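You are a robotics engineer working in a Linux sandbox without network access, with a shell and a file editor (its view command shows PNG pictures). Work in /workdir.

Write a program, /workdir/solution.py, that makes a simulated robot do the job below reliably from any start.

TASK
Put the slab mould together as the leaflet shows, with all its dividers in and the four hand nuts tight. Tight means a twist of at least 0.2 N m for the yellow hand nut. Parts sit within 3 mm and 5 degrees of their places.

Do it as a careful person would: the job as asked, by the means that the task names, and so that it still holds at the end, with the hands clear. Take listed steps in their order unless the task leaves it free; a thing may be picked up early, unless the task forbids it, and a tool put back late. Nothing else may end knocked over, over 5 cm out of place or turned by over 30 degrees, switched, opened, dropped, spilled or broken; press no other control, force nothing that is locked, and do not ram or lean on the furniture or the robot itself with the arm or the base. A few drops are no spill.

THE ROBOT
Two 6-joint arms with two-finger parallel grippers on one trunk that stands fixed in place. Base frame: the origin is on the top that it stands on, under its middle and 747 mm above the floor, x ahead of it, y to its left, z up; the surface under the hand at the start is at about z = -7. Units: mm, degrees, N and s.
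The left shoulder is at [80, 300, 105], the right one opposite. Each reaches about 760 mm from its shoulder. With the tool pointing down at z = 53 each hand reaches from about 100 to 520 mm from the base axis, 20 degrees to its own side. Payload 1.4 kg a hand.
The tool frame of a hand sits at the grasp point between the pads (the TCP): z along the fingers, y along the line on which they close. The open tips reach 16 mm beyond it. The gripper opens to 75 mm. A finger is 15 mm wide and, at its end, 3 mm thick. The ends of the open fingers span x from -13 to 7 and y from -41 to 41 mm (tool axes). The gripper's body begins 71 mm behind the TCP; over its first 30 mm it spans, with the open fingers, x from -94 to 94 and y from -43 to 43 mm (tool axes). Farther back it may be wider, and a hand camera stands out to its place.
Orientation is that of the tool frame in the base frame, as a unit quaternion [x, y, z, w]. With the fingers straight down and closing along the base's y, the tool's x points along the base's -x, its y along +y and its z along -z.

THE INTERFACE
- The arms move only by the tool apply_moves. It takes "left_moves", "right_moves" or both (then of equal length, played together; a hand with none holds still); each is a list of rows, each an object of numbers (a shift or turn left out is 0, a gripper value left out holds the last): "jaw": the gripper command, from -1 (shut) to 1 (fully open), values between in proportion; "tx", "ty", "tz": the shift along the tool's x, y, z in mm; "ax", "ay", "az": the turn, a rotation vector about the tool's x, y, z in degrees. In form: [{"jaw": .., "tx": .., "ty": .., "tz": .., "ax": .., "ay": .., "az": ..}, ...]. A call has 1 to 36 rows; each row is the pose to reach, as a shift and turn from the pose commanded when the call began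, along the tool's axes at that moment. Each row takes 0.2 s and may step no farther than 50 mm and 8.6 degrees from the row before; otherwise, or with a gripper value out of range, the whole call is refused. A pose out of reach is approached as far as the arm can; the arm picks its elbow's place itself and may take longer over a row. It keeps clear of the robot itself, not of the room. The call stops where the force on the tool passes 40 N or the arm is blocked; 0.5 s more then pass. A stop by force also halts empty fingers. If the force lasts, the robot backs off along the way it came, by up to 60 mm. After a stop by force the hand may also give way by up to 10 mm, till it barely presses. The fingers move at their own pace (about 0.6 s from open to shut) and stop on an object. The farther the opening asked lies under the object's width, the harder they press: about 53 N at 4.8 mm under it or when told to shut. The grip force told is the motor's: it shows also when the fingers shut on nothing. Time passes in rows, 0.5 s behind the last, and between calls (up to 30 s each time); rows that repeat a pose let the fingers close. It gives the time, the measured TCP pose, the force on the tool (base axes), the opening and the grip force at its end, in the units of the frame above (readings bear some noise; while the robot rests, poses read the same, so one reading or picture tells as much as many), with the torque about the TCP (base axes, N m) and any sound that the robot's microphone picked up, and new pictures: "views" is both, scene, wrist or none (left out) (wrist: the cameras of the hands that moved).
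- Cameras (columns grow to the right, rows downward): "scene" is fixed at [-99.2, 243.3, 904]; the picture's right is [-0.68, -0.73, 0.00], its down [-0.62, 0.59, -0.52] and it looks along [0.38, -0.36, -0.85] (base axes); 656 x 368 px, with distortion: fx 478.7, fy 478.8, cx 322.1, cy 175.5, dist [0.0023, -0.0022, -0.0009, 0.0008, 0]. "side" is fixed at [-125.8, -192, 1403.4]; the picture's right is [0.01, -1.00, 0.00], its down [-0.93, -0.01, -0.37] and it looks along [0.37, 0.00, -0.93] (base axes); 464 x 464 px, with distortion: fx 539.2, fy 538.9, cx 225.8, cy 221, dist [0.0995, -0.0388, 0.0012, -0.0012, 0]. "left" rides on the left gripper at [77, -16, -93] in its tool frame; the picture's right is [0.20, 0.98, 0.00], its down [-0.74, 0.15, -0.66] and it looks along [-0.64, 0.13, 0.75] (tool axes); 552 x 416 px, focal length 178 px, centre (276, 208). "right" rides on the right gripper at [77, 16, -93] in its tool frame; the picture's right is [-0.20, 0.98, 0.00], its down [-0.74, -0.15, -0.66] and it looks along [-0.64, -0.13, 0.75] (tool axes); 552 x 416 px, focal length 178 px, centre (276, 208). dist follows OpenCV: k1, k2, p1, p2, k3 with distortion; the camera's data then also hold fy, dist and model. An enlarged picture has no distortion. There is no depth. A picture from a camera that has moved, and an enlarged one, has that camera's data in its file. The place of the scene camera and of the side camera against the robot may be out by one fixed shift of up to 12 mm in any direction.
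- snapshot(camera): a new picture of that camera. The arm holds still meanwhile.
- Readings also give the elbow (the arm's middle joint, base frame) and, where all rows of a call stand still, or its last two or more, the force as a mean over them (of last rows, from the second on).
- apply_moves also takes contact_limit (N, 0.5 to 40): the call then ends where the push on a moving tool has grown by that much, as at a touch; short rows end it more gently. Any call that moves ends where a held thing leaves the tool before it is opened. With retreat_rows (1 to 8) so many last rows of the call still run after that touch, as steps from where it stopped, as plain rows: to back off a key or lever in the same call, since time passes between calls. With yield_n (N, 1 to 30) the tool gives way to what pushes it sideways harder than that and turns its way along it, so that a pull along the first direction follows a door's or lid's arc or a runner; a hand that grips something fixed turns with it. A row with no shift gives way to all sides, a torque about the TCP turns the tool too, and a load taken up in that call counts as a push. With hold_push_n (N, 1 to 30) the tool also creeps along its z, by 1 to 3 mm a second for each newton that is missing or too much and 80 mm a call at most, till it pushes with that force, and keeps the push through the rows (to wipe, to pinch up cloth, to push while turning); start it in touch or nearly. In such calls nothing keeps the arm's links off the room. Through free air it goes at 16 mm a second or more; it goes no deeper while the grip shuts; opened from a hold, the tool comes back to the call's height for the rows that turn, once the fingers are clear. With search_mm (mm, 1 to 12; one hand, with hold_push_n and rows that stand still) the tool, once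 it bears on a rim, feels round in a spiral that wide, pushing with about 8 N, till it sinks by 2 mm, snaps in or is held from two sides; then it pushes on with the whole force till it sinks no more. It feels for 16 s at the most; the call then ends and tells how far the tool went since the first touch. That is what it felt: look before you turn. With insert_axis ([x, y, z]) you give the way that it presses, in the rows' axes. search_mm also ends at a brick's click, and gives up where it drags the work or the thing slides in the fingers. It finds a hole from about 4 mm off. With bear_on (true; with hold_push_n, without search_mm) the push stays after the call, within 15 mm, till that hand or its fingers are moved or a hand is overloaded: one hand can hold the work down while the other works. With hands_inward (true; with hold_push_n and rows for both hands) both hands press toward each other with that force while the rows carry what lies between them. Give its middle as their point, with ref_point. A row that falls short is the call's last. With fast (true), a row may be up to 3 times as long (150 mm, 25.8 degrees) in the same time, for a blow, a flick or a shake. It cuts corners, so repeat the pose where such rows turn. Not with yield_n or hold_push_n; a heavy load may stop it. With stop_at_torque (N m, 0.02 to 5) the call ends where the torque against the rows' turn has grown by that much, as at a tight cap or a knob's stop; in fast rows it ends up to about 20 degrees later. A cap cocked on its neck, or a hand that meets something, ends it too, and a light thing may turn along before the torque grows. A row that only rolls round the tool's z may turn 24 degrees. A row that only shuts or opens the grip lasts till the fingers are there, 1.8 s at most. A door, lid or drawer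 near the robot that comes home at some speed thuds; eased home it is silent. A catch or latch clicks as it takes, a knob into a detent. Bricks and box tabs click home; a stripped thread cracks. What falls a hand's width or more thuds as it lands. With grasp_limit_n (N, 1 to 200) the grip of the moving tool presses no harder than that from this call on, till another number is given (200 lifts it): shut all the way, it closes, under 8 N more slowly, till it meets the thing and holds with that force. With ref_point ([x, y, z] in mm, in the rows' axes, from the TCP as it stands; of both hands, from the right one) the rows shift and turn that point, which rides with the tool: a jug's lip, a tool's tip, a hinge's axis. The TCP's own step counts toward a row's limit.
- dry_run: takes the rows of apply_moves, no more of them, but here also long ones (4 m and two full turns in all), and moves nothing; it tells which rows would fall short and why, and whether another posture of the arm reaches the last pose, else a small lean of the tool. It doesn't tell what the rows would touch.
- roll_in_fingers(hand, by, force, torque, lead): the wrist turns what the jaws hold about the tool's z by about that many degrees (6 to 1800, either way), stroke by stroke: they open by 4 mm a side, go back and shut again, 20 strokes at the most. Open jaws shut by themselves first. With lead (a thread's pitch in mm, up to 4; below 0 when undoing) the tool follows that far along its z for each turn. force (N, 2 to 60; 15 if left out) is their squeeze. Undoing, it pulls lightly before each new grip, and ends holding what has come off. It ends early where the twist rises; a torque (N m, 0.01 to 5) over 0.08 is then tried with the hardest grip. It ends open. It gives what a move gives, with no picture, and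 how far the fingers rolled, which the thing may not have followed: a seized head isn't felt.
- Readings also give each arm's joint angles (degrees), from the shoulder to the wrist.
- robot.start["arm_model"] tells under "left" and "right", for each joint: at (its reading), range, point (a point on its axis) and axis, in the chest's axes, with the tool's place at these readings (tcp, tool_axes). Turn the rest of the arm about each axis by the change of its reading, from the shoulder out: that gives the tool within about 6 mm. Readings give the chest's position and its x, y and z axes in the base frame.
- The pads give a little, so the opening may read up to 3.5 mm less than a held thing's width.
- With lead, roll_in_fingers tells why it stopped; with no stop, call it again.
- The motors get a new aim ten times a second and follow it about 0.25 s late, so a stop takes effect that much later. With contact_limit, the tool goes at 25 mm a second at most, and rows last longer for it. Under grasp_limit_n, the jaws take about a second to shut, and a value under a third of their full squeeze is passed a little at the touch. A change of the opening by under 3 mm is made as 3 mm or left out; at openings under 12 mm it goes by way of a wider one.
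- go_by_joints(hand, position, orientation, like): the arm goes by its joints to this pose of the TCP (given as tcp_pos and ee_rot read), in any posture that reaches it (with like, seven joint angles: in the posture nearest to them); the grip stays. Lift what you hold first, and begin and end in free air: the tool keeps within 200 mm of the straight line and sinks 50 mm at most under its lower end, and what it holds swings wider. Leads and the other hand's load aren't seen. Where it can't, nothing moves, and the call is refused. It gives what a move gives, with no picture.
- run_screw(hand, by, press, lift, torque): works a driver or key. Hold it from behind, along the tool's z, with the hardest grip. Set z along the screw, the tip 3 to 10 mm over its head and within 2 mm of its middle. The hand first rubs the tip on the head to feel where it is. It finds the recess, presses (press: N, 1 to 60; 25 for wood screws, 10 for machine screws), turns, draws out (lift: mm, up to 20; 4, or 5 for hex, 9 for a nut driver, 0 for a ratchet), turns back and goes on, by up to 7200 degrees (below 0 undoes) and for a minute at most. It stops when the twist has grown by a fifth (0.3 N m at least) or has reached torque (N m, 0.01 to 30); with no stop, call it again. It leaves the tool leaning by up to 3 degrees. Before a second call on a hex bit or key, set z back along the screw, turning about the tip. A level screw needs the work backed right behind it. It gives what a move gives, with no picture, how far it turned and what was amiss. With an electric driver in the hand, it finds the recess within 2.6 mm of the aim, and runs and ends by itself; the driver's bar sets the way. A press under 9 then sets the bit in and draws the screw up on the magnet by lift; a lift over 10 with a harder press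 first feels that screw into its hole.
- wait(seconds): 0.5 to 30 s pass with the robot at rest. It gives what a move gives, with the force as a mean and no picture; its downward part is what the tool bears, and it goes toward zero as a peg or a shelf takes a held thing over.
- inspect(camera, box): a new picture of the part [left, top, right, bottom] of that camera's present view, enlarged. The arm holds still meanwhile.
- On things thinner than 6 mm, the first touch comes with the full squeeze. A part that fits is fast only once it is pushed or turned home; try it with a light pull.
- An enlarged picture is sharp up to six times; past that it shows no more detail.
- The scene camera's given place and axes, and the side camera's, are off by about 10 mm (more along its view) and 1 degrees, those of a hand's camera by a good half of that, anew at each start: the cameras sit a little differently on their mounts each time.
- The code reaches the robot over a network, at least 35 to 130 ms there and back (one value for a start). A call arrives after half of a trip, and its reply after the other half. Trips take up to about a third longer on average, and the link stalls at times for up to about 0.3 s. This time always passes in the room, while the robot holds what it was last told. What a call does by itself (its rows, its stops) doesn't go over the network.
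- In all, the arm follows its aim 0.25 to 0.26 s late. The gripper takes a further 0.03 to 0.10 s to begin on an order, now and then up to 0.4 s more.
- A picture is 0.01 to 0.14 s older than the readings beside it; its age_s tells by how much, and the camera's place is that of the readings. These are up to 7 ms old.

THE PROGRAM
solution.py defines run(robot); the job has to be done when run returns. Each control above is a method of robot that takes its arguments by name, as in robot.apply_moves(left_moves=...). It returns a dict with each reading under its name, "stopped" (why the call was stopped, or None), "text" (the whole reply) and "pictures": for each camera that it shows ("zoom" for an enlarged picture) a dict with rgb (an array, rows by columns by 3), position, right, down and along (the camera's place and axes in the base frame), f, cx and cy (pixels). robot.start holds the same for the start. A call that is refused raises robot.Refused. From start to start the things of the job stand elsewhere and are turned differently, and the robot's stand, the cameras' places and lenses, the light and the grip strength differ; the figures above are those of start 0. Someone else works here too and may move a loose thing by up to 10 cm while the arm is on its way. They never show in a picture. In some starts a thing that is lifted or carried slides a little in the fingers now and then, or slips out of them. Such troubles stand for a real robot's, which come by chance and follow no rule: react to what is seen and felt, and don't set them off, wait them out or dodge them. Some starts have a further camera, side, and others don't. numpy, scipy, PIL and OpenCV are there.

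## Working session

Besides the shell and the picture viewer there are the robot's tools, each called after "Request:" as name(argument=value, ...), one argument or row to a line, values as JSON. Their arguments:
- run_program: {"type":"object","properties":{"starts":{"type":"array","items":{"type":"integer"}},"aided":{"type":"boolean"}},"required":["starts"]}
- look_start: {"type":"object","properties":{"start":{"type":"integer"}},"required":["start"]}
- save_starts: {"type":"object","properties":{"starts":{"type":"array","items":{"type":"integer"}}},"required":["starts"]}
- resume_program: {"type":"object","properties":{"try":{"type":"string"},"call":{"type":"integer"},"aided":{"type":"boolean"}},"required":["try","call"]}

Start 0 reads:
time: 0.0
left_tcp_pos: [397.2, 295.8, 125.2]
left_ee_rot: [0.002, 1.0, -0.004, -0.014]
left_wrist_force: [0.0, -1.1, 0.2]
left_moment: [0.0, 0.02, 0.02]
left_grip_width: 75.0
left_finger_force: 0.1
left_joint angles: [0.5, 26.2, 0.0, 72.6, 82.8, 89.6, 0.3]
left_elbow: [196.9, 298.9, 342.0]
right_tcp_pos: [399.4, -296.9, 127.4]
right_ee_rot: [0.001, 1.0, 0.002, -0.01]
right_wrist_force: [1.0, 1.3, -0.1]
right_moment: [-0.01, 0.01, 0.01]
right_grip_width: 75.0
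right_finger_force: 0.1
right_joint angles: [0.4, 26.3, 0.0, 71.8, 83.1, 89.8, 0.5]
right_elbow: [197.0, -299.1, 341.8]
chest position: [0.2, -0.0, 105.1]
chest axes: [[1.0, 0.0, 0.0], [0.0, 1.0, 0.0], [0.0, 0.0, 1.0]]
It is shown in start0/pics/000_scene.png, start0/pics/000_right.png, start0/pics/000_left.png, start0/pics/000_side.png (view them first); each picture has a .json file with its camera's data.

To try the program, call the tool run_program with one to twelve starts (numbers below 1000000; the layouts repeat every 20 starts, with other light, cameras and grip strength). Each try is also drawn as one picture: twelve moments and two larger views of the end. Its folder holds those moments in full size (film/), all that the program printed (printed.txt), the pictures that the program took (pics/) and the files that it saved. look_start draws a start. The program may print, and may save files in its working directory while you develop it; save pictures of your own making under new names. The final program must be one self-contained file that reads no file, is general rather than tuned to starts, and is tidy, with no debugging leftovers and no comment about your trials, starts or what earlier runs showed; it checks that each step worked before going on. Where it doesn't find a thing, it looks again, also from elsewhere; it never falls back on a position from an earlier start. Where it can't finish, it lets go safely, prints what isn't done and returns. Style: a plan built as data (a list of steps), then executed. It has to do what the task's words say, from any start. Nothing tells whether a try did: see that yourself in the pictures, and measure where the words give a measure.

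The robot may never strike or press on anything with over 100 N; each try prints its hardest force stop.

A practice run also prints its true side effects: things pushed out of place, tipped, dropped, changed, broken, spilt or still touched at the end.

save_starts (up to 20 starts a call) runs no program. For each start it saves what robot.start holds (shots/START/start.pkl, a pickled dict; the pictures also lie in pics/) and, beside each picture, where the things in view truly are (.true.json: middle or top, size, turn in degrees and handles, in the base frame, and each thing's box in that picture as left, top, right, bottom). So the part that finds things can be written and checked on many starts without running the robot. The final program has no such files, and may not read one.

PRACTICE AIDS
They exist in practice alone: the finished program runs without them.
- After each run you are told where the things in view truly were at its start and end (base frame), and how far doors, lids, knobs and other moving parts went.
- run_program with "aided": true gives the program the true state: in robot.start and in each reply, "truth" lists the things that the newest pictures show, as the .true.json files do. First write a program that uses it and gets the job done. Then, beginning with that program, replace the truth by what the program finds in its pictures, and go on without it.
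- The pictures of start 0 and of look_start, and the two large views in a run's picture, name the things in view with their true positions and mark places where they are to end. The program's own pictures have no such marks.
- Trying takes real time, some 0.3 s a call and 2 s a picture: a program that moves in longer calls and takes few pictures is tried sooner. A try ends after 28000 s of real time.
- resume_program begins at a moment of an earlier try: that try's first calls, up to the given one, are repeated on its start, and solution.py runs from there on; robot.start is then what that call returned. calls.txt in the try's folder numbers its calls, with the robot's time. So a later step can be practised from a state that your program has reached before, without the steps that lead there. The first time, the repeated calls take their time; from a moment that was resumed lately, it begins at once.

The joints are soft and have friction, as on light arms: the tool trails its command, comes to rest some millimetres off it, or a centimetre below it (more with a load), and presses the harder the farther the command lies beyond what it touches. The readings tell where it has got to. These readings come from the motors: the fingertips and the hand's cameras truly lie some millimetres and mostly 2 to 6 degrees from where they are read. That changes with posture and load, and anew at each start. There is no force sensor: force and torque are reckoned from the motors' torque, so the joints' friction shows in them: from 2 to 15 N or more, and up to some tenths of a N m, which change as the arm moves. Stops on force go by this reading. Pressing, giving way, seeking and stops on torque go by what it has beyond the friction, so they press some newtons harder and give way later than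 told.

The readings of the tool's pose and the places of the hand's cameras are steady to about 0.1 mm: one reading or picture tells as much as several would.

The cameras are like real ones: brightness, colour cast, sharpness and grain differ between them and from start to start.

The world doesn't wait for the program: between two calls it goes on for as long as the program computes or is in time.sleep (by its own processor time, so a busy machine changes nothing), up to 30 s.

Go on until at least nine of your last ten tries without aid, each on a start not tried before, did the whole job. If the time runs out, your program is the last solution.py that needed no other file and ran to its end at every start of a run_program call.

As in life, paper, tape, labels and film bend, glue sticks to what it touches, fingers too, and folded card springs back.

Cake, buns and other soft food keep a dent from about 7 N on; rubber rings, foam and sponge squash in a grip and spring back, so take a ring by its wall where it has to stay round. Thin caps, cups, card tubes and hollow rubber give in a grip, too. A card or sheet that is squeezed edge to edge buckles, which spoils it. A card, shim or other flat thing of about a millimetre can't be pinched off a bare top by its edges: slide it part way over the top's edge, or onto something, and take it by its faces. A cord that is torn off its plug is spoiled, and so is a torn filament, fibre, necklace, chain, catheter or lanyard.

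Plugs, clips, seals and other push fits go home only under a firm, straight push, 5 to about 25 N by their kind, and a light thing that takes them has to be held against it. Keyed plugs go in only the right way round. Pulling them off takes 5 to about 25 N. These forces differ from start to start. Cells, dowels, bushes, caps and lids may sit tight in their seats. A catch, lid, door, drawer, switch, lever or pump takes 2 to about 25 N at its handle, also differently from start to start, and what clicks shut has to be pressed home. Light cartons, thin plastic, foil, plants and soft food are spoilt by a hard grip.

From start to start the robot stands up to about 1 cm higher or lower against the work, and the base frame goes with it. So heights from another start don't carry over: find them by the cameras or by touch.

```bash
cd /workdir; ls -laR . | head -50; for f in start0/pics/*.json; do echo $f; cat $f; echo; done; nproc; free -g; python3 -c "import cv2, scipy, numpy; print(cv2.__version__, scipy.__version__, numpy.__version__)"; python3 --version
```

```text
.:
total 16
drwxr-xr-x  4 agent agent 4096 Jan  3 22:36 .
drwxr-xr-x 22 root  root  4096 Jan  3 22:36 ..
drwxr-xr-x  2 agent agent 4096 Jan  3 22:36 pics
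drwxr-xr-x  3 agent agent 4096 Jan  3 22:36 start0

./pics:
total 8
drwxr-xr-x 2 agent agent 4096 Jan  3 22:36 .
drwxr-xr-x 4 agent agent 4096 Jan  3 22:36 ..

./start0:
total 12
drwxr-xr-x 3 agent agent 4096 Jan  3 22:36 .
drwxr-xr-x 4 agent agent 4096 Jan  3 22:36 ..
drwxr-xr-x 2 agent agent 4096 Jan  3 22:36 pics

./start0/pics:
total 1292
drwxr-xr-x 2 agent agent   4096 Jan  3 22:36 .
drwxr-xr-x 3 agent agent   4096 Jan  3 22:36 ..
-rw-r--r-- 1 agent agent    196 Jan  1  1970 000_left.json
-rw-r--r-- 1 agent agent 305486 Jan  1  1970 000_left.png
-rw-r--r-- 1 agent agent    198 Jan  1  1970 000_right.json
-rw-r--r-- 1 agent agent 315112 Jan  1  1970 000_right.png
-rw-r--r-- 1 agent agent    275 Jan  1  1970 000_scene.json
-rw-r--r-- 1 agent agent 332623 Jan  1  1970 000_scene.png
-rw-r--r-- 1 agent agent    273 Jan  1  1970 000_side.json
-rw-r--r-- 1 agent agent 336732 Jan  1  1970 000_side.png
start0/pics/000_left.json
{"position": [321.5, 281.3, 219.3], "right": [-0.2006, 0.9797, -0.0004], "down": [0.7571, 0.1554, 0.6347], "along": [0.6218, 0.1271, -0.7728], "f": 178.1, "cx": 276.0, "cy": 208.0, "age_s": 0.033}
start0/pics/000_right.json
{"position": [323.7, -281.5, 222.6], "right": [0.2048, 0.9788, -0.0003], "down": [0.7515, -0.1571, 0.6407], "along": [0.6271, -0.1314, -0.7678], "f": 178.1, "cx": 276.0, "cy": 208.0, "age_s": 0.032}
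start0/pics/000_scene.json
{"position": [-99.2, 243.3, 904.0], "right": [-0.6847, -0.7288, 0.0], "down": [-0.6229, 0.5852, -0.5191], "along": [0.3783, -0.3555, -0.8547], "f": 478.7, "cx": 322.1, "cy": 175.5, "fy": 478.8, "dist": [0.0023, -0.0022, -0.0009, 0.0008, 0], "model": "radial", "age_s": 0.042}
start0/pics/000_side.json
{"position": [-125.8, -192.0, 1403.4], "right": [0.0098, -1.0, 0.0], "down": [-0.9278, -0.0091, -0.3731], "along": [0.373, 0.0037, -0.9278], "f": 539.2, "cx": 225.8, "cy": 221.0, "fy": 538.9, "dist": [0.0995, -0.0388, 0.0012, -0.0012, 0], "model": "radial", "age_s": 0.023}
2
               total        used        free      shared  buff/cache   available
Mem:               3           0           3           0           0           3
Swap:              0           0           0
4.12.0 1.16.1 2.3.5
Python 3.13.15
```

View /workdir/start0/pics/000_scene.png

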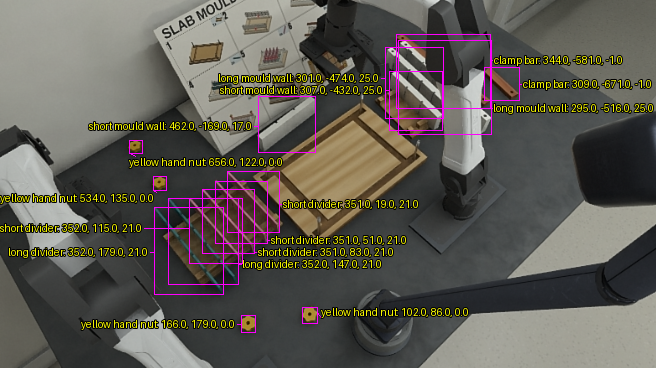

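View /workdir/start0/pics/000_side.png

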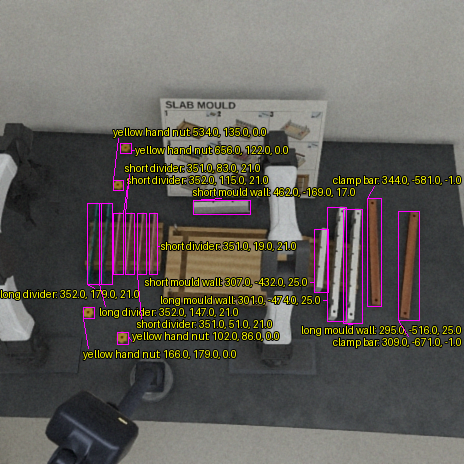

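View /workdir/start0/pics/000_left.png

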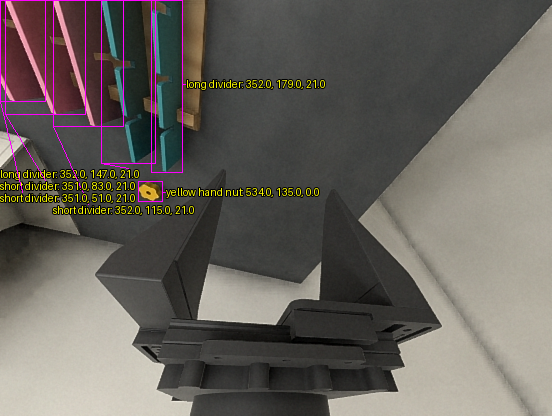

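View /workdir/start0/pics/000_right.png

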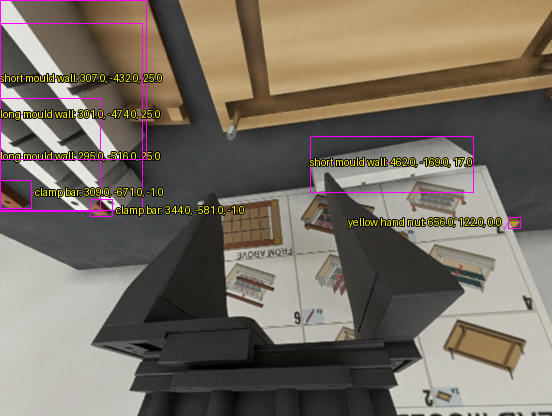

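Request:
save_starts(
  starts=[0,1,2,3,4,5,6,7,8,9,10,11,12,13,14,15,16,17,18,19],
)

```text
shots/0: start.pkl, pics/000_scene.true.json, pics/000_right.true.json, pics/000_left.true.json, pics/000_side.true.json
shots/1: start.pkl, pics/000_scene.true.json, pics/000_right.true.json, pics/000_left.true.json, pics/000_side.true.json
shots/2: start.pkl, pics/000_scene.true.json, pics/000_right.true.json, pics/000_left.true.json, pics/000_side.true.json
shots/3: start.pkl, pics/000_scene.true.json, pics/000_right.true.json, pics/000_left.true.json, pics/000_side.true.json
shots/4: start.pkl, pics/000_scene.true.json, pics/000_right.true.json, pics/000_left.true.json, pics/000_side.true.json
shots/5: start.pkl, pics/000_scene.true.json, pics/000_right.true.json, pics/000_left.true.json, pics/000_side.true.json
shots/6: start.pkl, pics/000_scene.true.json, pics/000_right.true.json, pics/000_left.true.json, pics/000_side.true.json
shots/7: start.pkl, pics/000_scene.true.json, pics/000_right.true.json, pics/000_left.true.json, pics/000_side.true.json
shots/8: start.pkl, pics/000_scene.true.json, pics/000_right.true.json, pics/000_left.true.json, pics/000_side.true.json
shots/9: start.pkl, pics/000_scene.true.json, pics/000_right.true.json, pics/000_left.true.json, pics/000_side.true.json
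shots/10: start.pkl, pics/000_scene.true.json, pics/000_right.true.json, pics/000_left.true.json, pics/000_side.true.json
shots/11: start.pkl, pics/000_scene.true.json, pics/000_right.true.json, pics/000_left.true.json, pics/000_side.true.json
shots/12: start.pkl, pics/000_scene.true.json, pics/000_right.true.json, pics/000_left.true.json, pics/000_side.true.json
shots/13: start.pkl, pics/000_scene.true.json, pics/000_right.true.json, pics/000_left.true.json, pics/000_side.true.json
shots/14: start.pkl, pics/000_scene.true.json, pics/000_right.true.json, pics/000_left.true.json, pics/000_side.true.json
shots/15: start.pkl, pics/000_scene.true.json, pics/000_right.true.json, pics/000_left.true.json, pics/000_side.true.json
shots/16: start.pkl, pics/000_scene.true.json, pics/000_right.true.json, pics/000_left.true.json, pics/000_side.true.json
shots/17: start.pkl, pics/000_scene.true.json, pics/000_right.true.json, pics/000_left.true.json, pics/000_side.true.json
shots/18: start.pkl, pics/000_scene.true.json, pics/000_right.true.json, pics/000_left.true.json, pics/000_side.true.json
shots/19: start.pkl, pics/000_scene.true.json, pics/000_right.true.json, pics/000_left.true.json, pics/000_side.true.json
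```

```bash
cd /workdir; ls -la shots/0 shots/0/pics; cat shots/0/pics/000_side.true.json; echo; python3 -c "
import pickle
d=pickle.load(open('shots/0/start.pkl','rb'))
for k,v in d.items():
    if k=='pictures':
        for c,p in v.items(): print(c,{a:(b.shape if a=='rgb' else b) for a,b in p.items()})
    else: print(k,':',v)
"
```

```text
shots/0:
total 2704
drwxr-xr-x  3 agent agent    4096 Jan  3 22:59 .
drwxr-xr-x 22 agent agent    4096 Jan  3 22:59 ..
drwxr-xr-x  2 agent agent    4096 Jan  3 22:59 pics
-rw-r--r--  1 agent agent 2753142 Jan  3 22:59 start.pkl

shots/0/pics:
total 1308
drwxr-xr-x 2 agent agent   4096 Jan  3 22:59 .
drwxr-xr-x 3 agent agent   4096 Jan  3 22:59 ..
-rw-r--r-- 1 agent agent    196 Jan  1  1970 000_left.json
-rw-r--r-- 1 agent agent 315126 Jan  1  1970 000_left.png
-rw-r--r-- 1 agent agent   2409 Jan  1  1970 000_left.true.json
-rw-r--r-- 1 agent agent    198 Jan  1  1970 000_right.json
-rw-r--r-- 1 agent agent 316134 Jan  1  1970 000_right.png
-rw-r--r-- 1 agent agent   2441 Jan  1  1970 000_right.true.json
-rw-r--r-- 1 agent agent    275 Jan  1  1970 000_scene.json
-rw-r--r-- 1 agent agent 320002 Jan  1  1970 000_scene.png
-rw-r--r-- 1 agent agent   2710 Jan  1  1970 000_scene.true.json
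-rw-r--r-- 1 agent agent    273 Jan  1  1970 000_side.json
-rw-r--r-- 1 agent agent 337404 Jan  1  1970 000_side.png
-rw-r--r-- 1 agent agent   2712 Jan  1  1970 000_side.true.json
{"time_s": 0.0, "things": [{"name": "long mould wall", "centre": [295.0, -516.0, 25.0], "size": [302.0, 15.0, 48.0], "yaw": -8.0, "tilt": 0, "foot_top_z": [1.0, 49.0], "box": [343, 209, 362, 323]}, {"name": "short mould wall", "centre": [307.0, -432.0, 25.0], "size": [164.0, 15.0, 48.0], "yaw": -8.0, "tilt": 0, "foot_top_z": [1.0, 49.0], "box": [314, 229, 328, 292]}, {"name": "long mould wall", "centre": [301.0, -474.0, 25.0], "size": [302.0, 15.0, 48.0], "yaw": -8.0, "tilt": 0, "foot_top_z": [1.0, 49.0], "box": [327, 207, 346, 321]}, {"name": "short mould wall", "centre": [462.0, -169.0, 17.0], "size": [164.0, 15.0, 48.0], "yaw": -88.0, "tilt": 0, "foot_top_z": [-7.0, 41.0], "box": [193, 200, 250, 214]}, {"name": "long divider", "centre": [352.0, 179.0, 21.0], "size": [222.0, 4.0, 40.0], "yaw": -1.0, "tilt": 0, "foot_top_z": [1.0, 41.0], "box": [87, 203, 101, 284]}, {"name": "long divider", "centre": [352.0, 147.0, 21.0], "size": [222.0, 4.0, 40.0], "yaw": -1.0, "tilt": 0, "foot_top_z": [1.0, 41.0], "box": [99, 203, 112, 284]}, {"name": "short divider", "centre": [352.0, 115.0, 21.0], "size": [164.0, 4.0, 40.0], "yaw": -1.0, "tilt": 0, "foot_top_z": [1.0, 41.0], "box": [113, 213, 123, 274]}, {"name": "short divider", "centre": [351.0, 83.0, 21.0], "size": [164.0, 4.0, 40.0], "yaw": -1.0, "tilt": 0, "foot_top_z": [1.0, 41.0], "box": [125, 213, 134, 274]}, {"name": "short divider", "centre": [351.0, 51.0, 21.0], "size": [164.0, 4.0, 40.0], "yaw": -1.0, "tilt": 0, "foot_top_z": [1.0, 41.0], "box": [137, 213, 146, 274]}, {"name": "short divider", "centre": [351.0, 19.0, 21.0], "size": [164.0, 4.0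, 40.0], "yaw": -1.0, "tilt": 0, "foot_top_z": [1.0, 41.0], "box": [149, 213, 157, 274]}, {"name": "clamp bar", "centre": [344.0, -581.0, -1.0], "size": [302.0, 22.0, 12.0], "yaw": -3.0, "tilt": 0, "foot_top_z": [-7.0, 5.0], "box": [367, 198, 381, 306]}, {"name": "clamp bar", "centre": [309.0, -671.0, -1.0], "size": [302.0, 22.0, 12.0], "yaw": 168.0, "tilt": 0, "foot_top_z": [-7.0, 5.0], "box": [398, 211, 419, 320]}, {"name": "yellow hand nut", "centre": [656.0, 122.0, 0.0], "size": [25.0, 25.0, 13.0], "yaw": 48.0, "tilt": 0, "foot_top_z": [-7.0, 6.0], "box": [120, 143, 131, 153]}, {"name": "yellow hand nut", "centre": [534.0, 135.0, 0.0], "size": [25.0, 25.0, 13.0], "yaw": -132.0, "tilt": 0, "foot_top_z": [-7.0, 6.0], "box": [113, 180, 123, 190]}, {"name": "yellow hand nut", "centre": [102.0, 86.0, 0.0], "size": [25.0, 25.0, 13.0], "yaw": 29.0, "tilt": 0, "foot_top_z": [-7.0, 6.0], "box": [117, 332, 128, 344]}, {"name": "yellow hand nut", "centre": [166.0, 179.0, 0.0], "size": [25.0, 25.0, 13.0], "yaw": -8.0, "tilt": 0, "foot_top_z": [-7.0, 6.0], "box": [83, 307, 94, 318]}]}
stopped : None
text : time: 0.0
left_tcp_pos: [397.2, 295.8, 125.2]
left_ee_rot: [0.002, 1.0, -0.004, -0.014]
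left_wrist_force: [0.0, -1.1, 0.2]
left_moment: [0.0, 0.02, 0.02]
left_grip_width: 75.0
left_finger_force: 0.1
left_joint angles: [0.5, 26.2, 0.0, 72.6, 82.8, 89.6, 0.3]
left_elbow: [196.9, 298.9, 342.0]
right_tcp_pos: [399.4, -296.9, 127.4]
right_ee_rot: [0.001, 1.0, 0.002, -0.01]
right_wrist_force: [1.0, 1.3, -0.1]
right_moment: [-0.01, 0.01, 0.01]
right_grip_width: 75.0
right_finger_force: 0.1
right_joint angles: [0.4, 26.3, 0.0, 71.8, 83.1, 89.8, 0.5]
right_elbow: [197.0, -299.1, 341.8]
chest position: [0.2, -0.0, 105.1]
chest axes: [[1.0, 0.0, 0.0], [0.0, 1.0, 0.0], [0.0, 0.0, 1.0]]
time : 0.0
left_tcp_pos : [397.2, 295.8, 125.2]
left_ee_rot : [0.002, 1.0, -0.004, -0.014]
left_wrist_force : [0.0, -1.1, 0.2]
left_moment : [0.0, 0.02, 0.02]
left_grip_width : 75.0
left_finger_force : 0.1
left_joint angles : [0.5, 26.2, 0.0, 72.6, 82.8, 89.6, 0.3]
left_elbow : [196.9, 298.9, 342.0]
right_tcp_pos : [399.4, -296.9, 127.4]
right_ee_rot : [0.001, 1.0, 0.002, -0.01]
right_wrist_force : [1.0, 1.3, -0.1]
right_moment : [-0.01, 0.01, 0.01]
right_grip_width : 75.0
right_finger_force : 0.1
right_joint angles : [0.4, 26.3, 0.0, 71.8, 83.1, 89.8, 0.5]
right_elbow : [197.0, -299.1, 341.8]
chest position : [0.2, -0.0, 105.1]
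chest axes : [[1.0, 0.0, 0.0], [0.0, 1.0, 0.0], [0.0, 0.0, 1.0]]
scene {'position': array([-99.2, 243.3, 904. ]), 'right': array([-0.6847, -0.7288,  0.    ]), 'down': array([-0.6229,  0.5852, -0.5191]), 'along': array([ 0.3783, -0.3555, -0.8547]), 'f': 478.7, 'cx': 322.1, 'cy': 175.5, 'fy': 478.8, 'dist': array([ 0.0023, -0.0022, -0.0009,  0.0008,  0.    ]), 'model': 'radial', 'age_s': 0.042, 'rgb': (368, 656, 3)}
right {'position': array([ 323.7, -281.5,  222.6]), 'right': array([ 2.048e-01,  9.788e-01, -3.000e-04]), 'down': array([ 0.7515, -0.1571,  0.6407]), 'along': array([ 0.6271, -0.1314, -0.7678]), 'f': 178.1, 'cx': 276.0, 'cy': 208.0, 'age_s': 0.032, 'rgb': (416, 552, 3)}
left {'position': array([321.5, 281.3, 219.3]), 'right': array([-2.006e-01,  9.797e-01, -4.000e-04]), 'down': array([0.7571, 0.1554, 0.6347]), 'along': array([ 0.6218,  0.1271, -0.7728]), 'f': 178.1, 'cx': 276.0, 'cy': 208.0, 'age_s': 0.033, 'rgb': (416, 552, 3)}
side {'position': array([-125.8, -192. , 1403.4]), 'right': array([ 0.0098, -1.    ,  0.    ]), 'down': array([-0.9278, -0.0091, -0.3731]), 'along': array([ 0.373 ,  0.0037, -0.9278]), 'f': 539.2, 'cx': 225.8, 'cy': 221.0, 'fy': 538.9, 'dist': array([ 0.0995, -0.0388,  0.0012, -0.0012,  0.    ]), 'model': 'radial', 'age_s': 0.023, 'rgb': (464, 464, 3)}
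arm_model : {'left': {'at': [0.45, 26.19, 0.0, 72.55, 82.82, 89.59, 0.28], 'range': [[-148.0, 173.0], [-88.0, 118.0], [0.0, 0.0], [2.0, 175.0], [-88.0, 88.0], [2.0, 178.0], [-118.0, 118.0]], 'point': [[60.0, 300.0, -40.9], [80.0, 299.8, 0.0], [80.0, 299.8, 0.0], [196.5, 298.9, 236.9], [447.8, 296.9, 259.0], [485.3, 296.6, 183.9], [444.8, 296.7, 149.7]], 'axis': [[0.0, 0.0, -1.0], [0.0079, 1.0, 0.0], [0.0, 0.0, 0.0], [0.0079, 1.0, 0.0], [0.0079, 1.0, 0.0], [0.9996, -0.0079, -0.0273], [0.0274, 0.007, 0.9996]], 'slides': [False, False, False, False, False, False, False], 'tcp': [397.2, 295.9, 20.0], 'tool_axes': [[-0.9996, 0.0029, 0.0274], [0.0027, 1.0, -0.0071], [-0.0274, -0.007, -0.9996]]}, 'right': {'at': [0.37, 26.3, 0.0, 71.76, 83.08, 89.8, 0.51], 'range': [[-148.0, 173.0], [-88.0, 118.0], [0.0, 0.0], [2.0, 175.0], [-88.0, 88.0], [2.0, 178.0], [-118.0, 118.0]], 'point': [[60.0, -300.0, -40.9], [80.0, -299.8, 0.0], [80.0, -299.8, 0.0], [197.0, -299.1, 236.7], [448.0, -297.5, 261.7], [486.0, -297.3, 187.0], [445.8, -297.4, 152.5]], 'axis': [[0.0, 0.0, 1.0], [-0.0064, 1.0, 0.0], [0.0, 0.0, 0.0], [-0.0064, 1.0, 0.0], [-0.0064, 1.0, 0.0], [-0.9998, -0.0064, 0.0199], [-0.0199, 0.0033, -0.9998]], 'slides': [False, False, False, False, False, False, False], 'tcp': [399.2, -296.9, 22.4], 'tool_axes': [[-0.9998, 0.0025, 0.0199], [0.0026, 1.0, 0.0033], [-0.0199, 0.0033, -0.9998]]}}
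```

```bash
cd /workdir; mkdir -p dev tmp; cat > dev/mont.py <<'E'
import pickle,numpy as np,cv2,json
ims=[];im2=[]
for s in range(20):
    d=pickle.load(open(f'shots/{s}/start.pkl','rb'))
    print(s,{c:(p['rgb'].shape[:2],np.round(p['position']).tolist(),round(p['f'])) for c,p in d['pictures'].items() if c in('scene','side')}, d['pictures']['left']['rgb'].shape, d['pictures']['left']['f'],d['pictures']['right']['f'])
    a=d['pictures']['scene']['rgb'].copy();cv2.putText(a,str(s),(10,30),0,1,(255,255,0),2);ims.append(cv2.resize(a,(656,368)))
    a=d['pictures']['side']['rgb'].copy();cv2.putText(a,str(s),(10,30),0,1,(255,255,0),2);im2.append(cv2.resize(a,(464,464)))
for k in range(2):
    g=ims[k*10:k*10+10]+[ims[0]*0]*2
    cv2.imwrite(f'tmp/scenes{k}.png',np.vstack([np.hstack(g[i*3:i*3+3]) for i in range(4)])[:,:,::-1])
cv2.imwrite(f'tmp/sides.png',np.vstack([np.hstack(im2[i*5:i*5+5]) for i in range(4)])[:,:,::-1])
E
python3 dev/mont.py
```

```text
0 {'scene': ((368, 656), [-99.0, 243.0, 904.0], 479), 'side': ((464, 464), [-126.0, -192.0, 1403.0], 539)} (416, 552, 3) 178.1 178.1
1 {'scene': ((368, 656), [-173.0, -908.0, 981.0], 495), 'side': ((464, 464), [-26.0, 294.0, 1118.0], 377)} (416, 552, 3) 178.1 178.1
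2 {'scene': ((368, 656), [-272.0, -707.0, 744.0], 408), 'side': ((464, 464), [225.0, -453.0, 1149.0], 376)} (416, 552, 3) 178.1 178.1
3 {'scene': ((368, 656), [-309.0, -660.0, 1232.0], 514), 'side': ((464, 464), [462.0, 524.0, 1501.0], 588)} (416, 552, 3) 178.1 178.1
4 {'scene': ((368, 656), [-210.0, 598.0, 676.0], 477), 'side': ((464, 464), [-424.0, -1622.0, 536.0], 639)} (416, 552, 3) 178.1 178.1
5 {'scene': ((368, 656), [80.0, 894.0, 912.0], 392), 'side': ((464, 464), [-126.0, 560.0, 1444.0], 523)} (416, 552, 3) 178.1 178.1
6 {'scene': ((368, 656), [44.0, 627.0, 1026.0], 459), 'side': ((464, 464), [224.0, -318.0, 1230.0], 393)} (416, 552, 3) 178.1 178.1
7 {'scene': ((368, 656), [-284.0, 753.0, 1093.0], 514), 'side': ((464, 464), [-306.0, -971.0, 970.0], 639)} (416, 552, 3) 178.1 178.1
8 {'scene': ((368, 656), [-506.0, -1315.0, 1231.0], 514), 'side': ((464, 464), [143.0, -268.0, 1518.0], 550)} (416, 552, 3) 178.1 178.1
9 {'scene': ((368, 656), [-378.0, -874.0, 896.0], 514), 'side': ((464, 464), [-84.0, 903.0, 469.0], 428)} (416, 552, 3) 178.1 178.1
10 {'scene': ((368, 656), [495.0, -795.0, 1304.0], 411), 'side': ((464, 464), [-349.0, -1195.0, 436.0], 639)} (416, 552, 3) 178.1 178.1
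11 {'scene': ((368, 656), [174.0, 683.0, 967.0], 366), 'side': ((464, 464), [-678.0, -1486.0, 1506.0], 639)} (416, 552, 3) 178.1 178.1
12 {'scene': ((368, 656), [-234.0, -1033.0, 983.0], 467), 'side': ((464, 464), [436.0, -179.0, 1503.0], 543)} (416, 552, 3) 178.1 178.1
13 {'scene': ((368, 656), [-272.0, -995.0, 1052.0], 492), 'side': ((464, 464), [197.0, -508.0, 1096.0], 377)} (416, 552, 3) 178.1 178.1
14 {'scene': ((368, 656), [-77.0, 17.0, 609.0], 294), 'side': ((464, 464), [213.0, 700.0, 935.0], 427)} (416, 552, 3) 178.1 178.1
15 {'scene': ((368, 656), [-43.0, -559.0, 1033.0], 380), 'side': ((464, 464), [487.0, -556.0, 1482.0], 446)} (416, 552, 3) 178.1 178.1
16 {'scene': ((368, 656), [-217.0, 727.0, 1210.0], 514), 'side': ((464, 464), [-172.0, 846.0, 489.0], 408)} (416, 552, 3) 178.1 178.1
17 {'scene': ((368, 656), [384.0, -1386.0, 1458.0], 514), 'side': ((464, 464), [-78.0, -1399.0, 568.0], 629)} (416, 552, 3) 178.1 178.1
18 {'scene': ((368, 656), [-319.0, 963.0, 832.0], 514), 'side': ((464, 464), [-10.0, 196.0, 1274.0], 434)} (416, 552, 3) 178.1 178.1
19 {'scene': ((368, 656), [-330.0, -843.0, 1091.0], 514), 'side': ((464, 464), [355.0, -465.0, 1490.0], 534)} (416, 552, 3) 178.1 178.1
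```

View /workdir/tmp/scenes0.png

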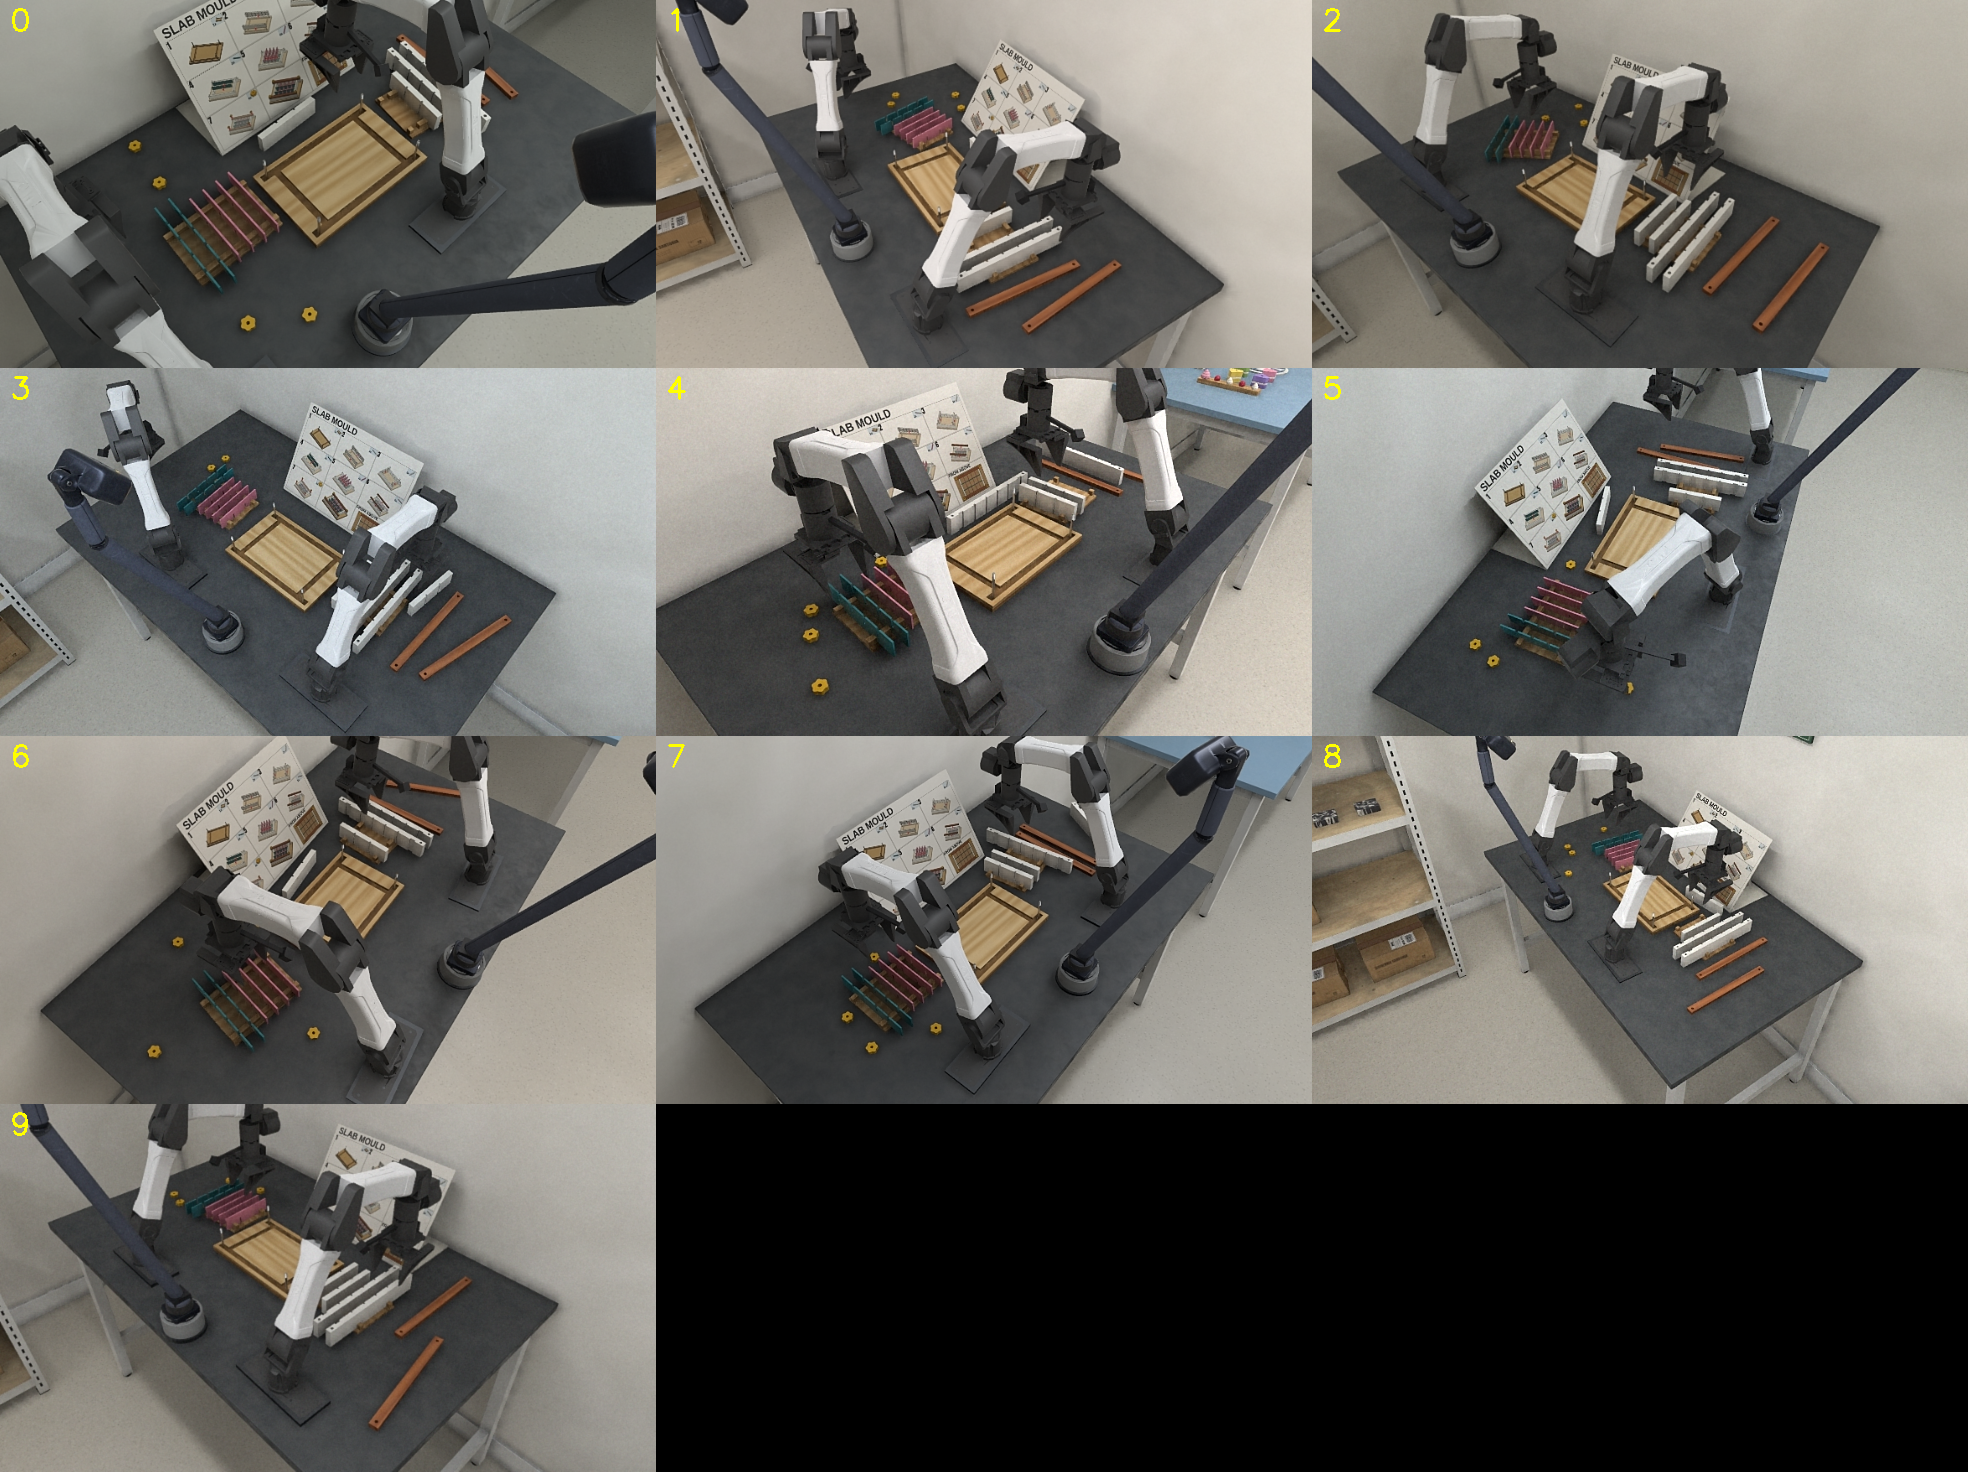

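View /workdir/tmp/sides.png

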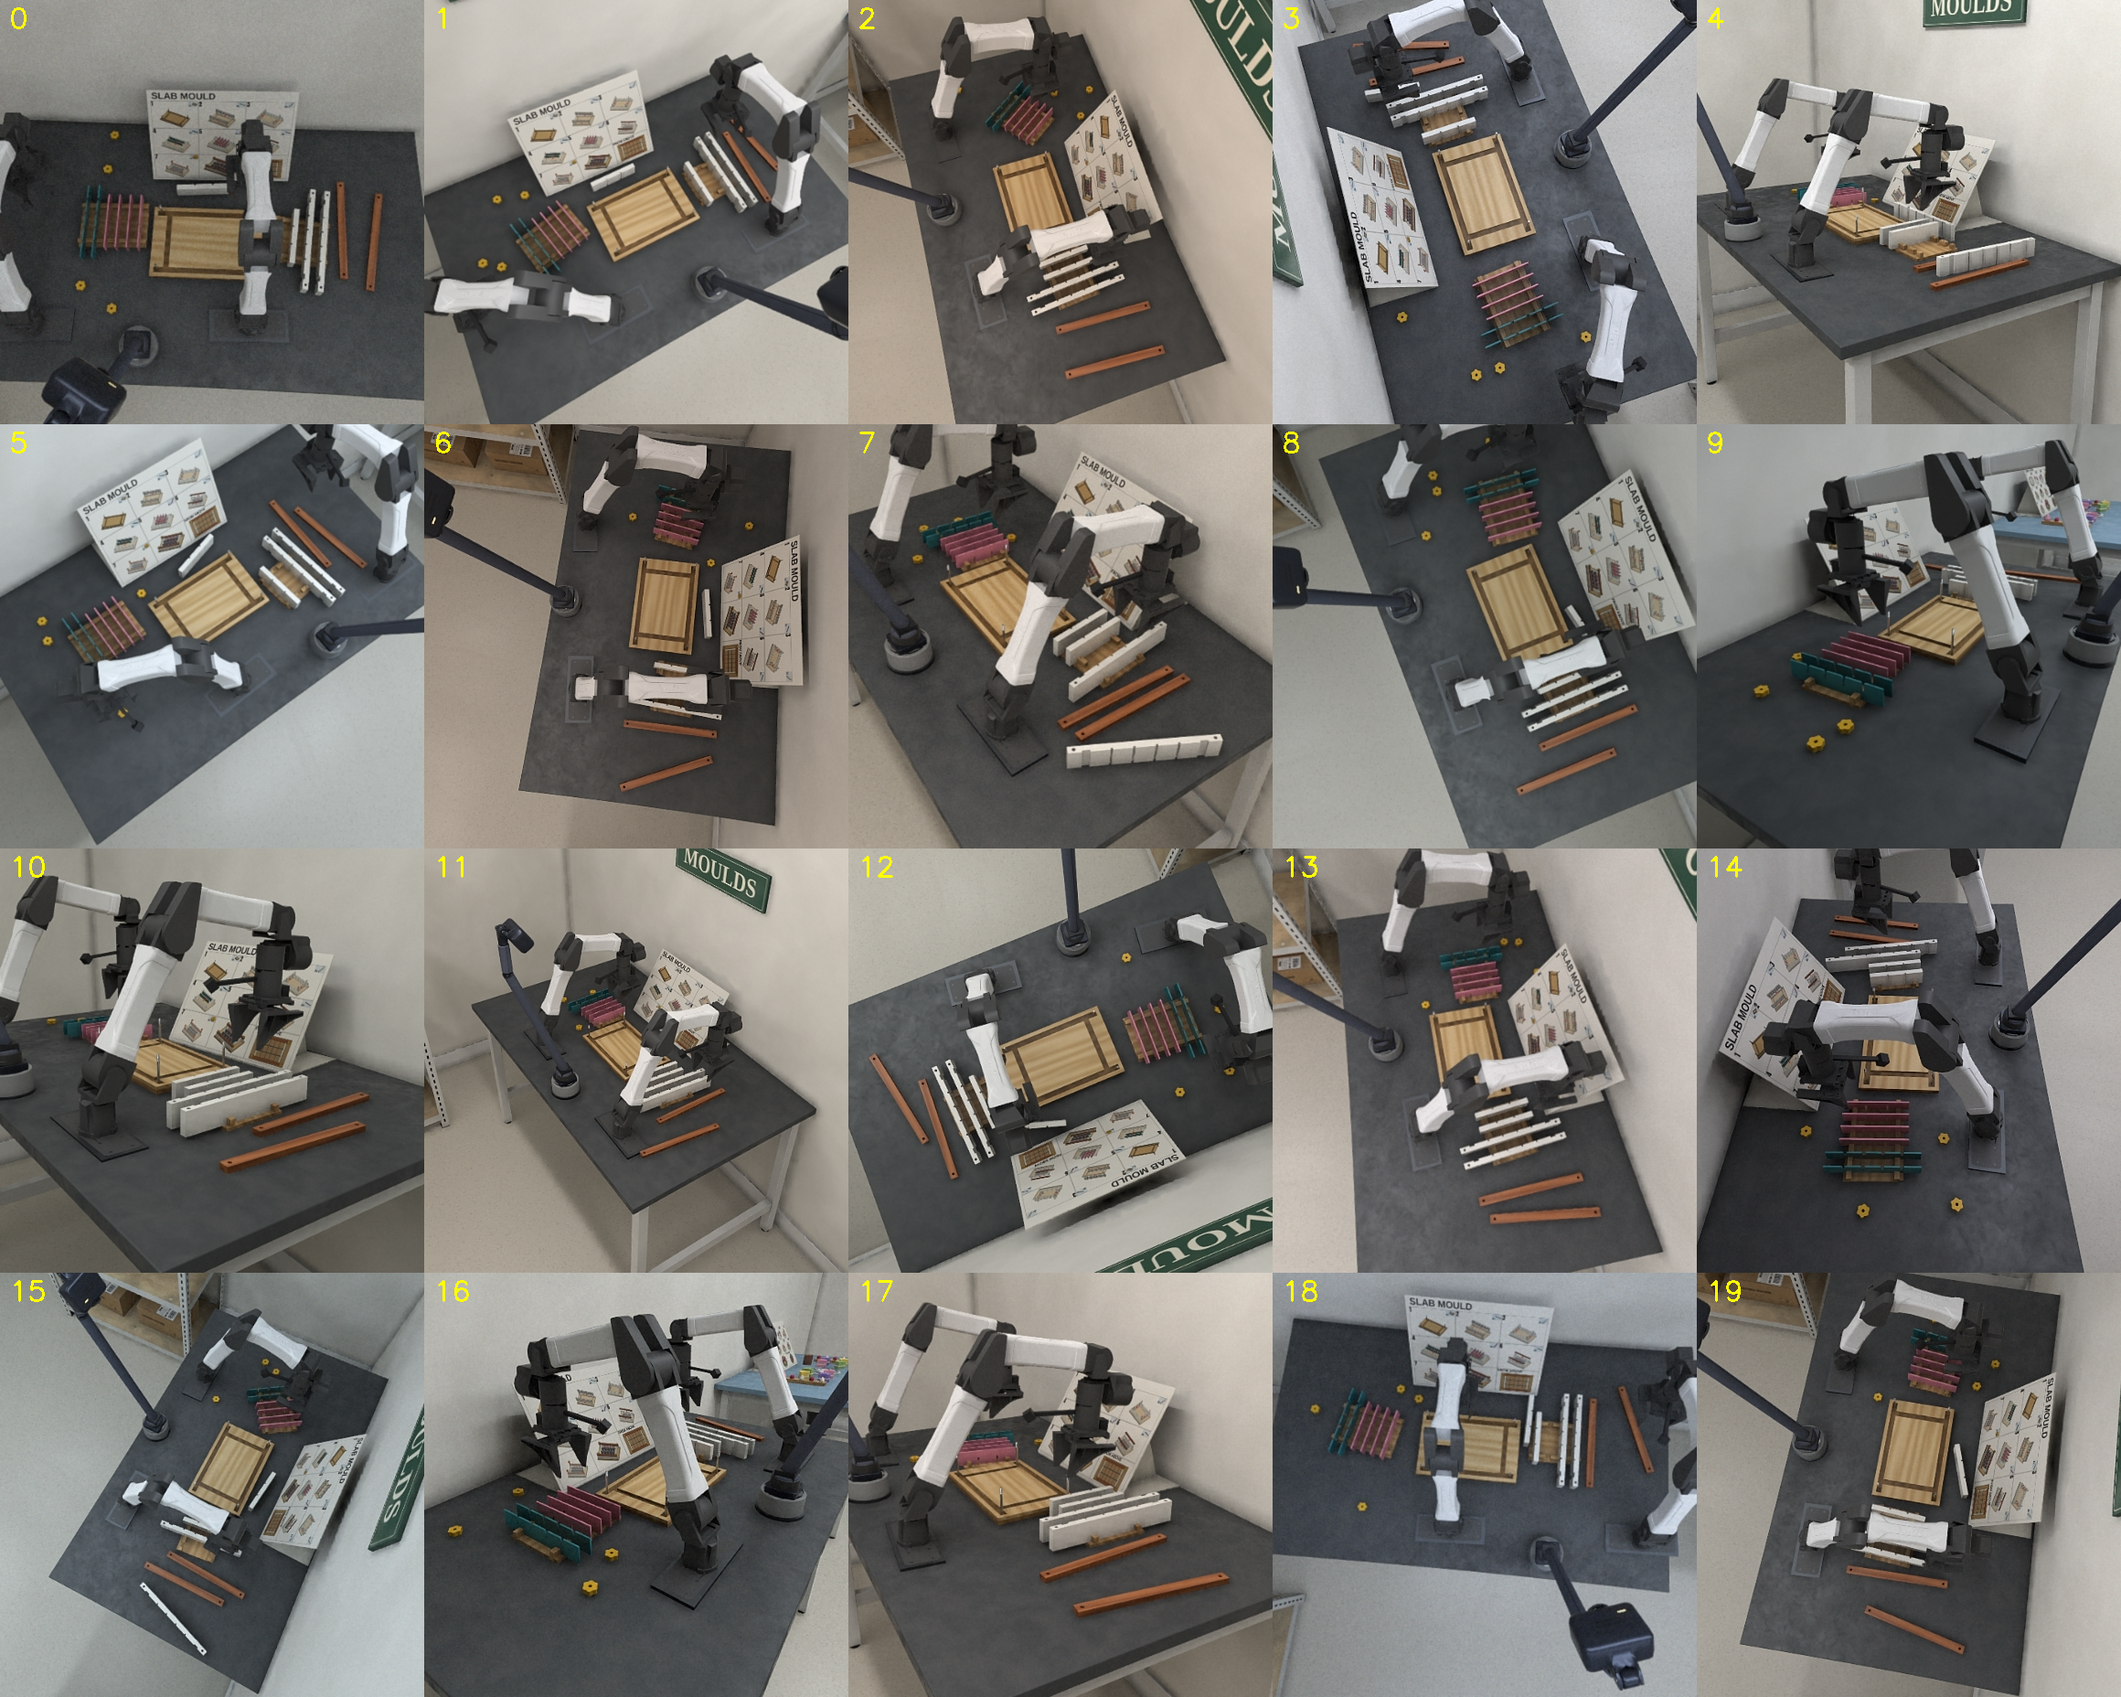

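```bash
cd /workdir; cat > dev/plan.py <<'E'
import pickle,numpy as np,cv2,json,glob
def things(s):
    T={}
    for f in glob.glob(f'shots/{s}/pics/*.true.json'):
        for t in json.load(open(f))['things']:
            T[(t['name'],tuple(t['centre']))]=t
    return list(T.values())
if __name__=='__main__':
  ims=[]
  for s in range(20):
    im=np.full((260,500,3),40,np.uint8)
    P=lambda x,y:(int(250-y*0.28),int(235-x*0.28))
    T=things(s)
    for t in T:
        c=np.array(t['centre'][:2]);a=np.radians(t['yaw']);u=np.array([np.cos(a),np.sin(a)]);v=np.array([-u[1],u[0]])
        L,W=t['size'][:2]
        col={'long m':(255,255,255),'short ':(200,200,200),'long d':(200,200,0),'clamp ':(0,100,255),'yellow':(0,255,255)}.get(t['name'][:6],(0,255,0))
        if t['name']=='short divider':col=(180,100,255)
        cv2.fillPoly(im,[np.array([P(*(c+i*u*L/2+j*v*W/2)) for i,j in((1,1),(1,-1),(-1,-1),(-1,1))])],col)
    for y in(300,-300):
        cv2.circle(im,P(60,y),4,(0,0,255),-1);cv2.circle(im,P(60,y),int(500*.28),(0,0,155),1);cv2.circle(im,P(60,y),int(150*.28),(0,0,155),1)
    cv2.putText(im,str(s),(5,20),0,.7,(255,255,0),2);cv2.rectangle(im,(0,0),(499,259),(99,99,99))
    ims.append(im)
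    print(s,len(T),sorted(set((t['name'],tuple(t['size'])) for t in T if t['name'] not in('yellow hand nut',))) if s==0 else '', [t['name'] for t in T if t['tilt']], min(t['foot_top_z'][0] for t in T), len(set((t['name'],tuple(t['size'])) for t in T)), [ (int(t['centre'][0]),int(t['centre'][1])) for t in T if 'nut' in t['name']])
  cv2.imwrite('tmp/plan.png',np.vstack([np.hstack(ims[i*4:i*4+4]) for i in range(5)]))
  print(set((t['name'],tuple(t['size'])) for s in range(20) for t in things(s)))
E
python3 dev/plan.py
cat > solution.py <<'E'
import json
def run(robot):
    print(json.dumps(robot.start.get('truth')))
    r=robot.go_by_joints(hand='right',position=[250,-550,200],orientation=[0,1,0,0])
    print(r['text'])
    robot.inspect(camera='side',box=[155,90,335,205])
    robot.inspect(camera='side',box=[158,95,248,155])
    robot.inspect(camera='side',box=[240,95,330,155])
    robot.inspect(camera='side',box=[158,140,248,200])
    robot.inspect(camera='side',box=[240,140,330,200])
    r=robot.inspect(camera='scene',box=[245,90,435,255])
    print(r['text'],{k:v for k,v in r['pictures']['zoom'].items() if k!='rgb'},r['pictures']['zoom']['rgb'].shape)
    robot.inspect(camera='scene',box=[370,25,520,145])
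    robot.inspect(camera='scene',box=[150,165,290,300])
    print(dir(robot))
E
```

```text
0 16 [('clamp bar', (302.0, 22.0, 12.0)), ('long divider', (222.0, 4.0, 40.0)), ('long mould wall', (302.0, 15.0, 48.0)), ('short divider', (164.0, 4.0, 40.0)), ('short mould wall', (164.0, 15.0, 48.0))] [] -7.0 6 [(656, 122), (534, 135), (102, 86), (166, 179)]
1 16  [] -1.0 6 [(581, 492), (554, 403), (393, 604), (354, 556)]
2 16  [] -4.0 6 [(643, 308), (571, 209), (508, 339), (159, 466)]
3 16  [] -8.0 6 [(401, 519), (158, 514), (611, 316), (465, 517)]
4 16  [] -3.0 6 [(426, 377), (313, 425), (508, 154), (485, 343)]
5 16  [] 0.0 6 [(204, 629), (527, 687), (482, 367), (593, 667)]
6 16  [] -5.0 6 [(229, 323), (649, 290), (513, 535), (509, 149)]
7 16  [] -8.0 6 [(460, 282), (187, 340), (271, 471), (378, 451)]
8 16  [] -5.0 6 [(130, 181), (409, 390), (206, 300), (211, 350)]
9 16  [] -10.0 6 [(504, 513), (312, 561), (541, 384), (299, 503)]
10 16  [] -3.0 6 [(553, 490), (292, 513), (374, 474), (311, 416)]
11 16  [] -9.0 6 [(408, 512), (224, 308), (546, 569), (267, 527)]
12 16  [] -9.0 6 [(325, 362), (510, 335), (533, 177), (101, 139)]
13 16  [] -4.0 7 [(545, 302), (492, 317), (153, 123)]
14 16  [] -8.0 6 [(328, 531), (164, 345), (125, 492), (502, 368)]
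15 16  [] -9.0 6 [(317, 454), (463, 503), (153, 225), (258, 476)]
16 16  [] -7.0 6 [(560, 331), (529, 518), (182, 478), (209, 385)]
17 16  [] -6.0 6 [(361, 467), (538, 221), (342, 379), (149, 204)]
18 16  [] -5.0 6 [(115, 582), (488, 434), (432, 770), (519, 496)]
19 16  [] -7.0 6 [(561, 357), (190, 189), (341, 499), (508, 270)]
{('divider rack', (200.0, 140.0, 22.0)), ('long divider', (222.0, 4.0, 40.0)), ('short mould wall', (164.0, 15.0, 48.0)), ('clamp bar', (302.0, 22.0, 12.0)), ('short divider', (164.0, 4.0, 40.0)), ('long mould wall', (302.0, 15.0, 48.0)), ('yellow hand nut', (25.0, 25.0, 13.0))}
```

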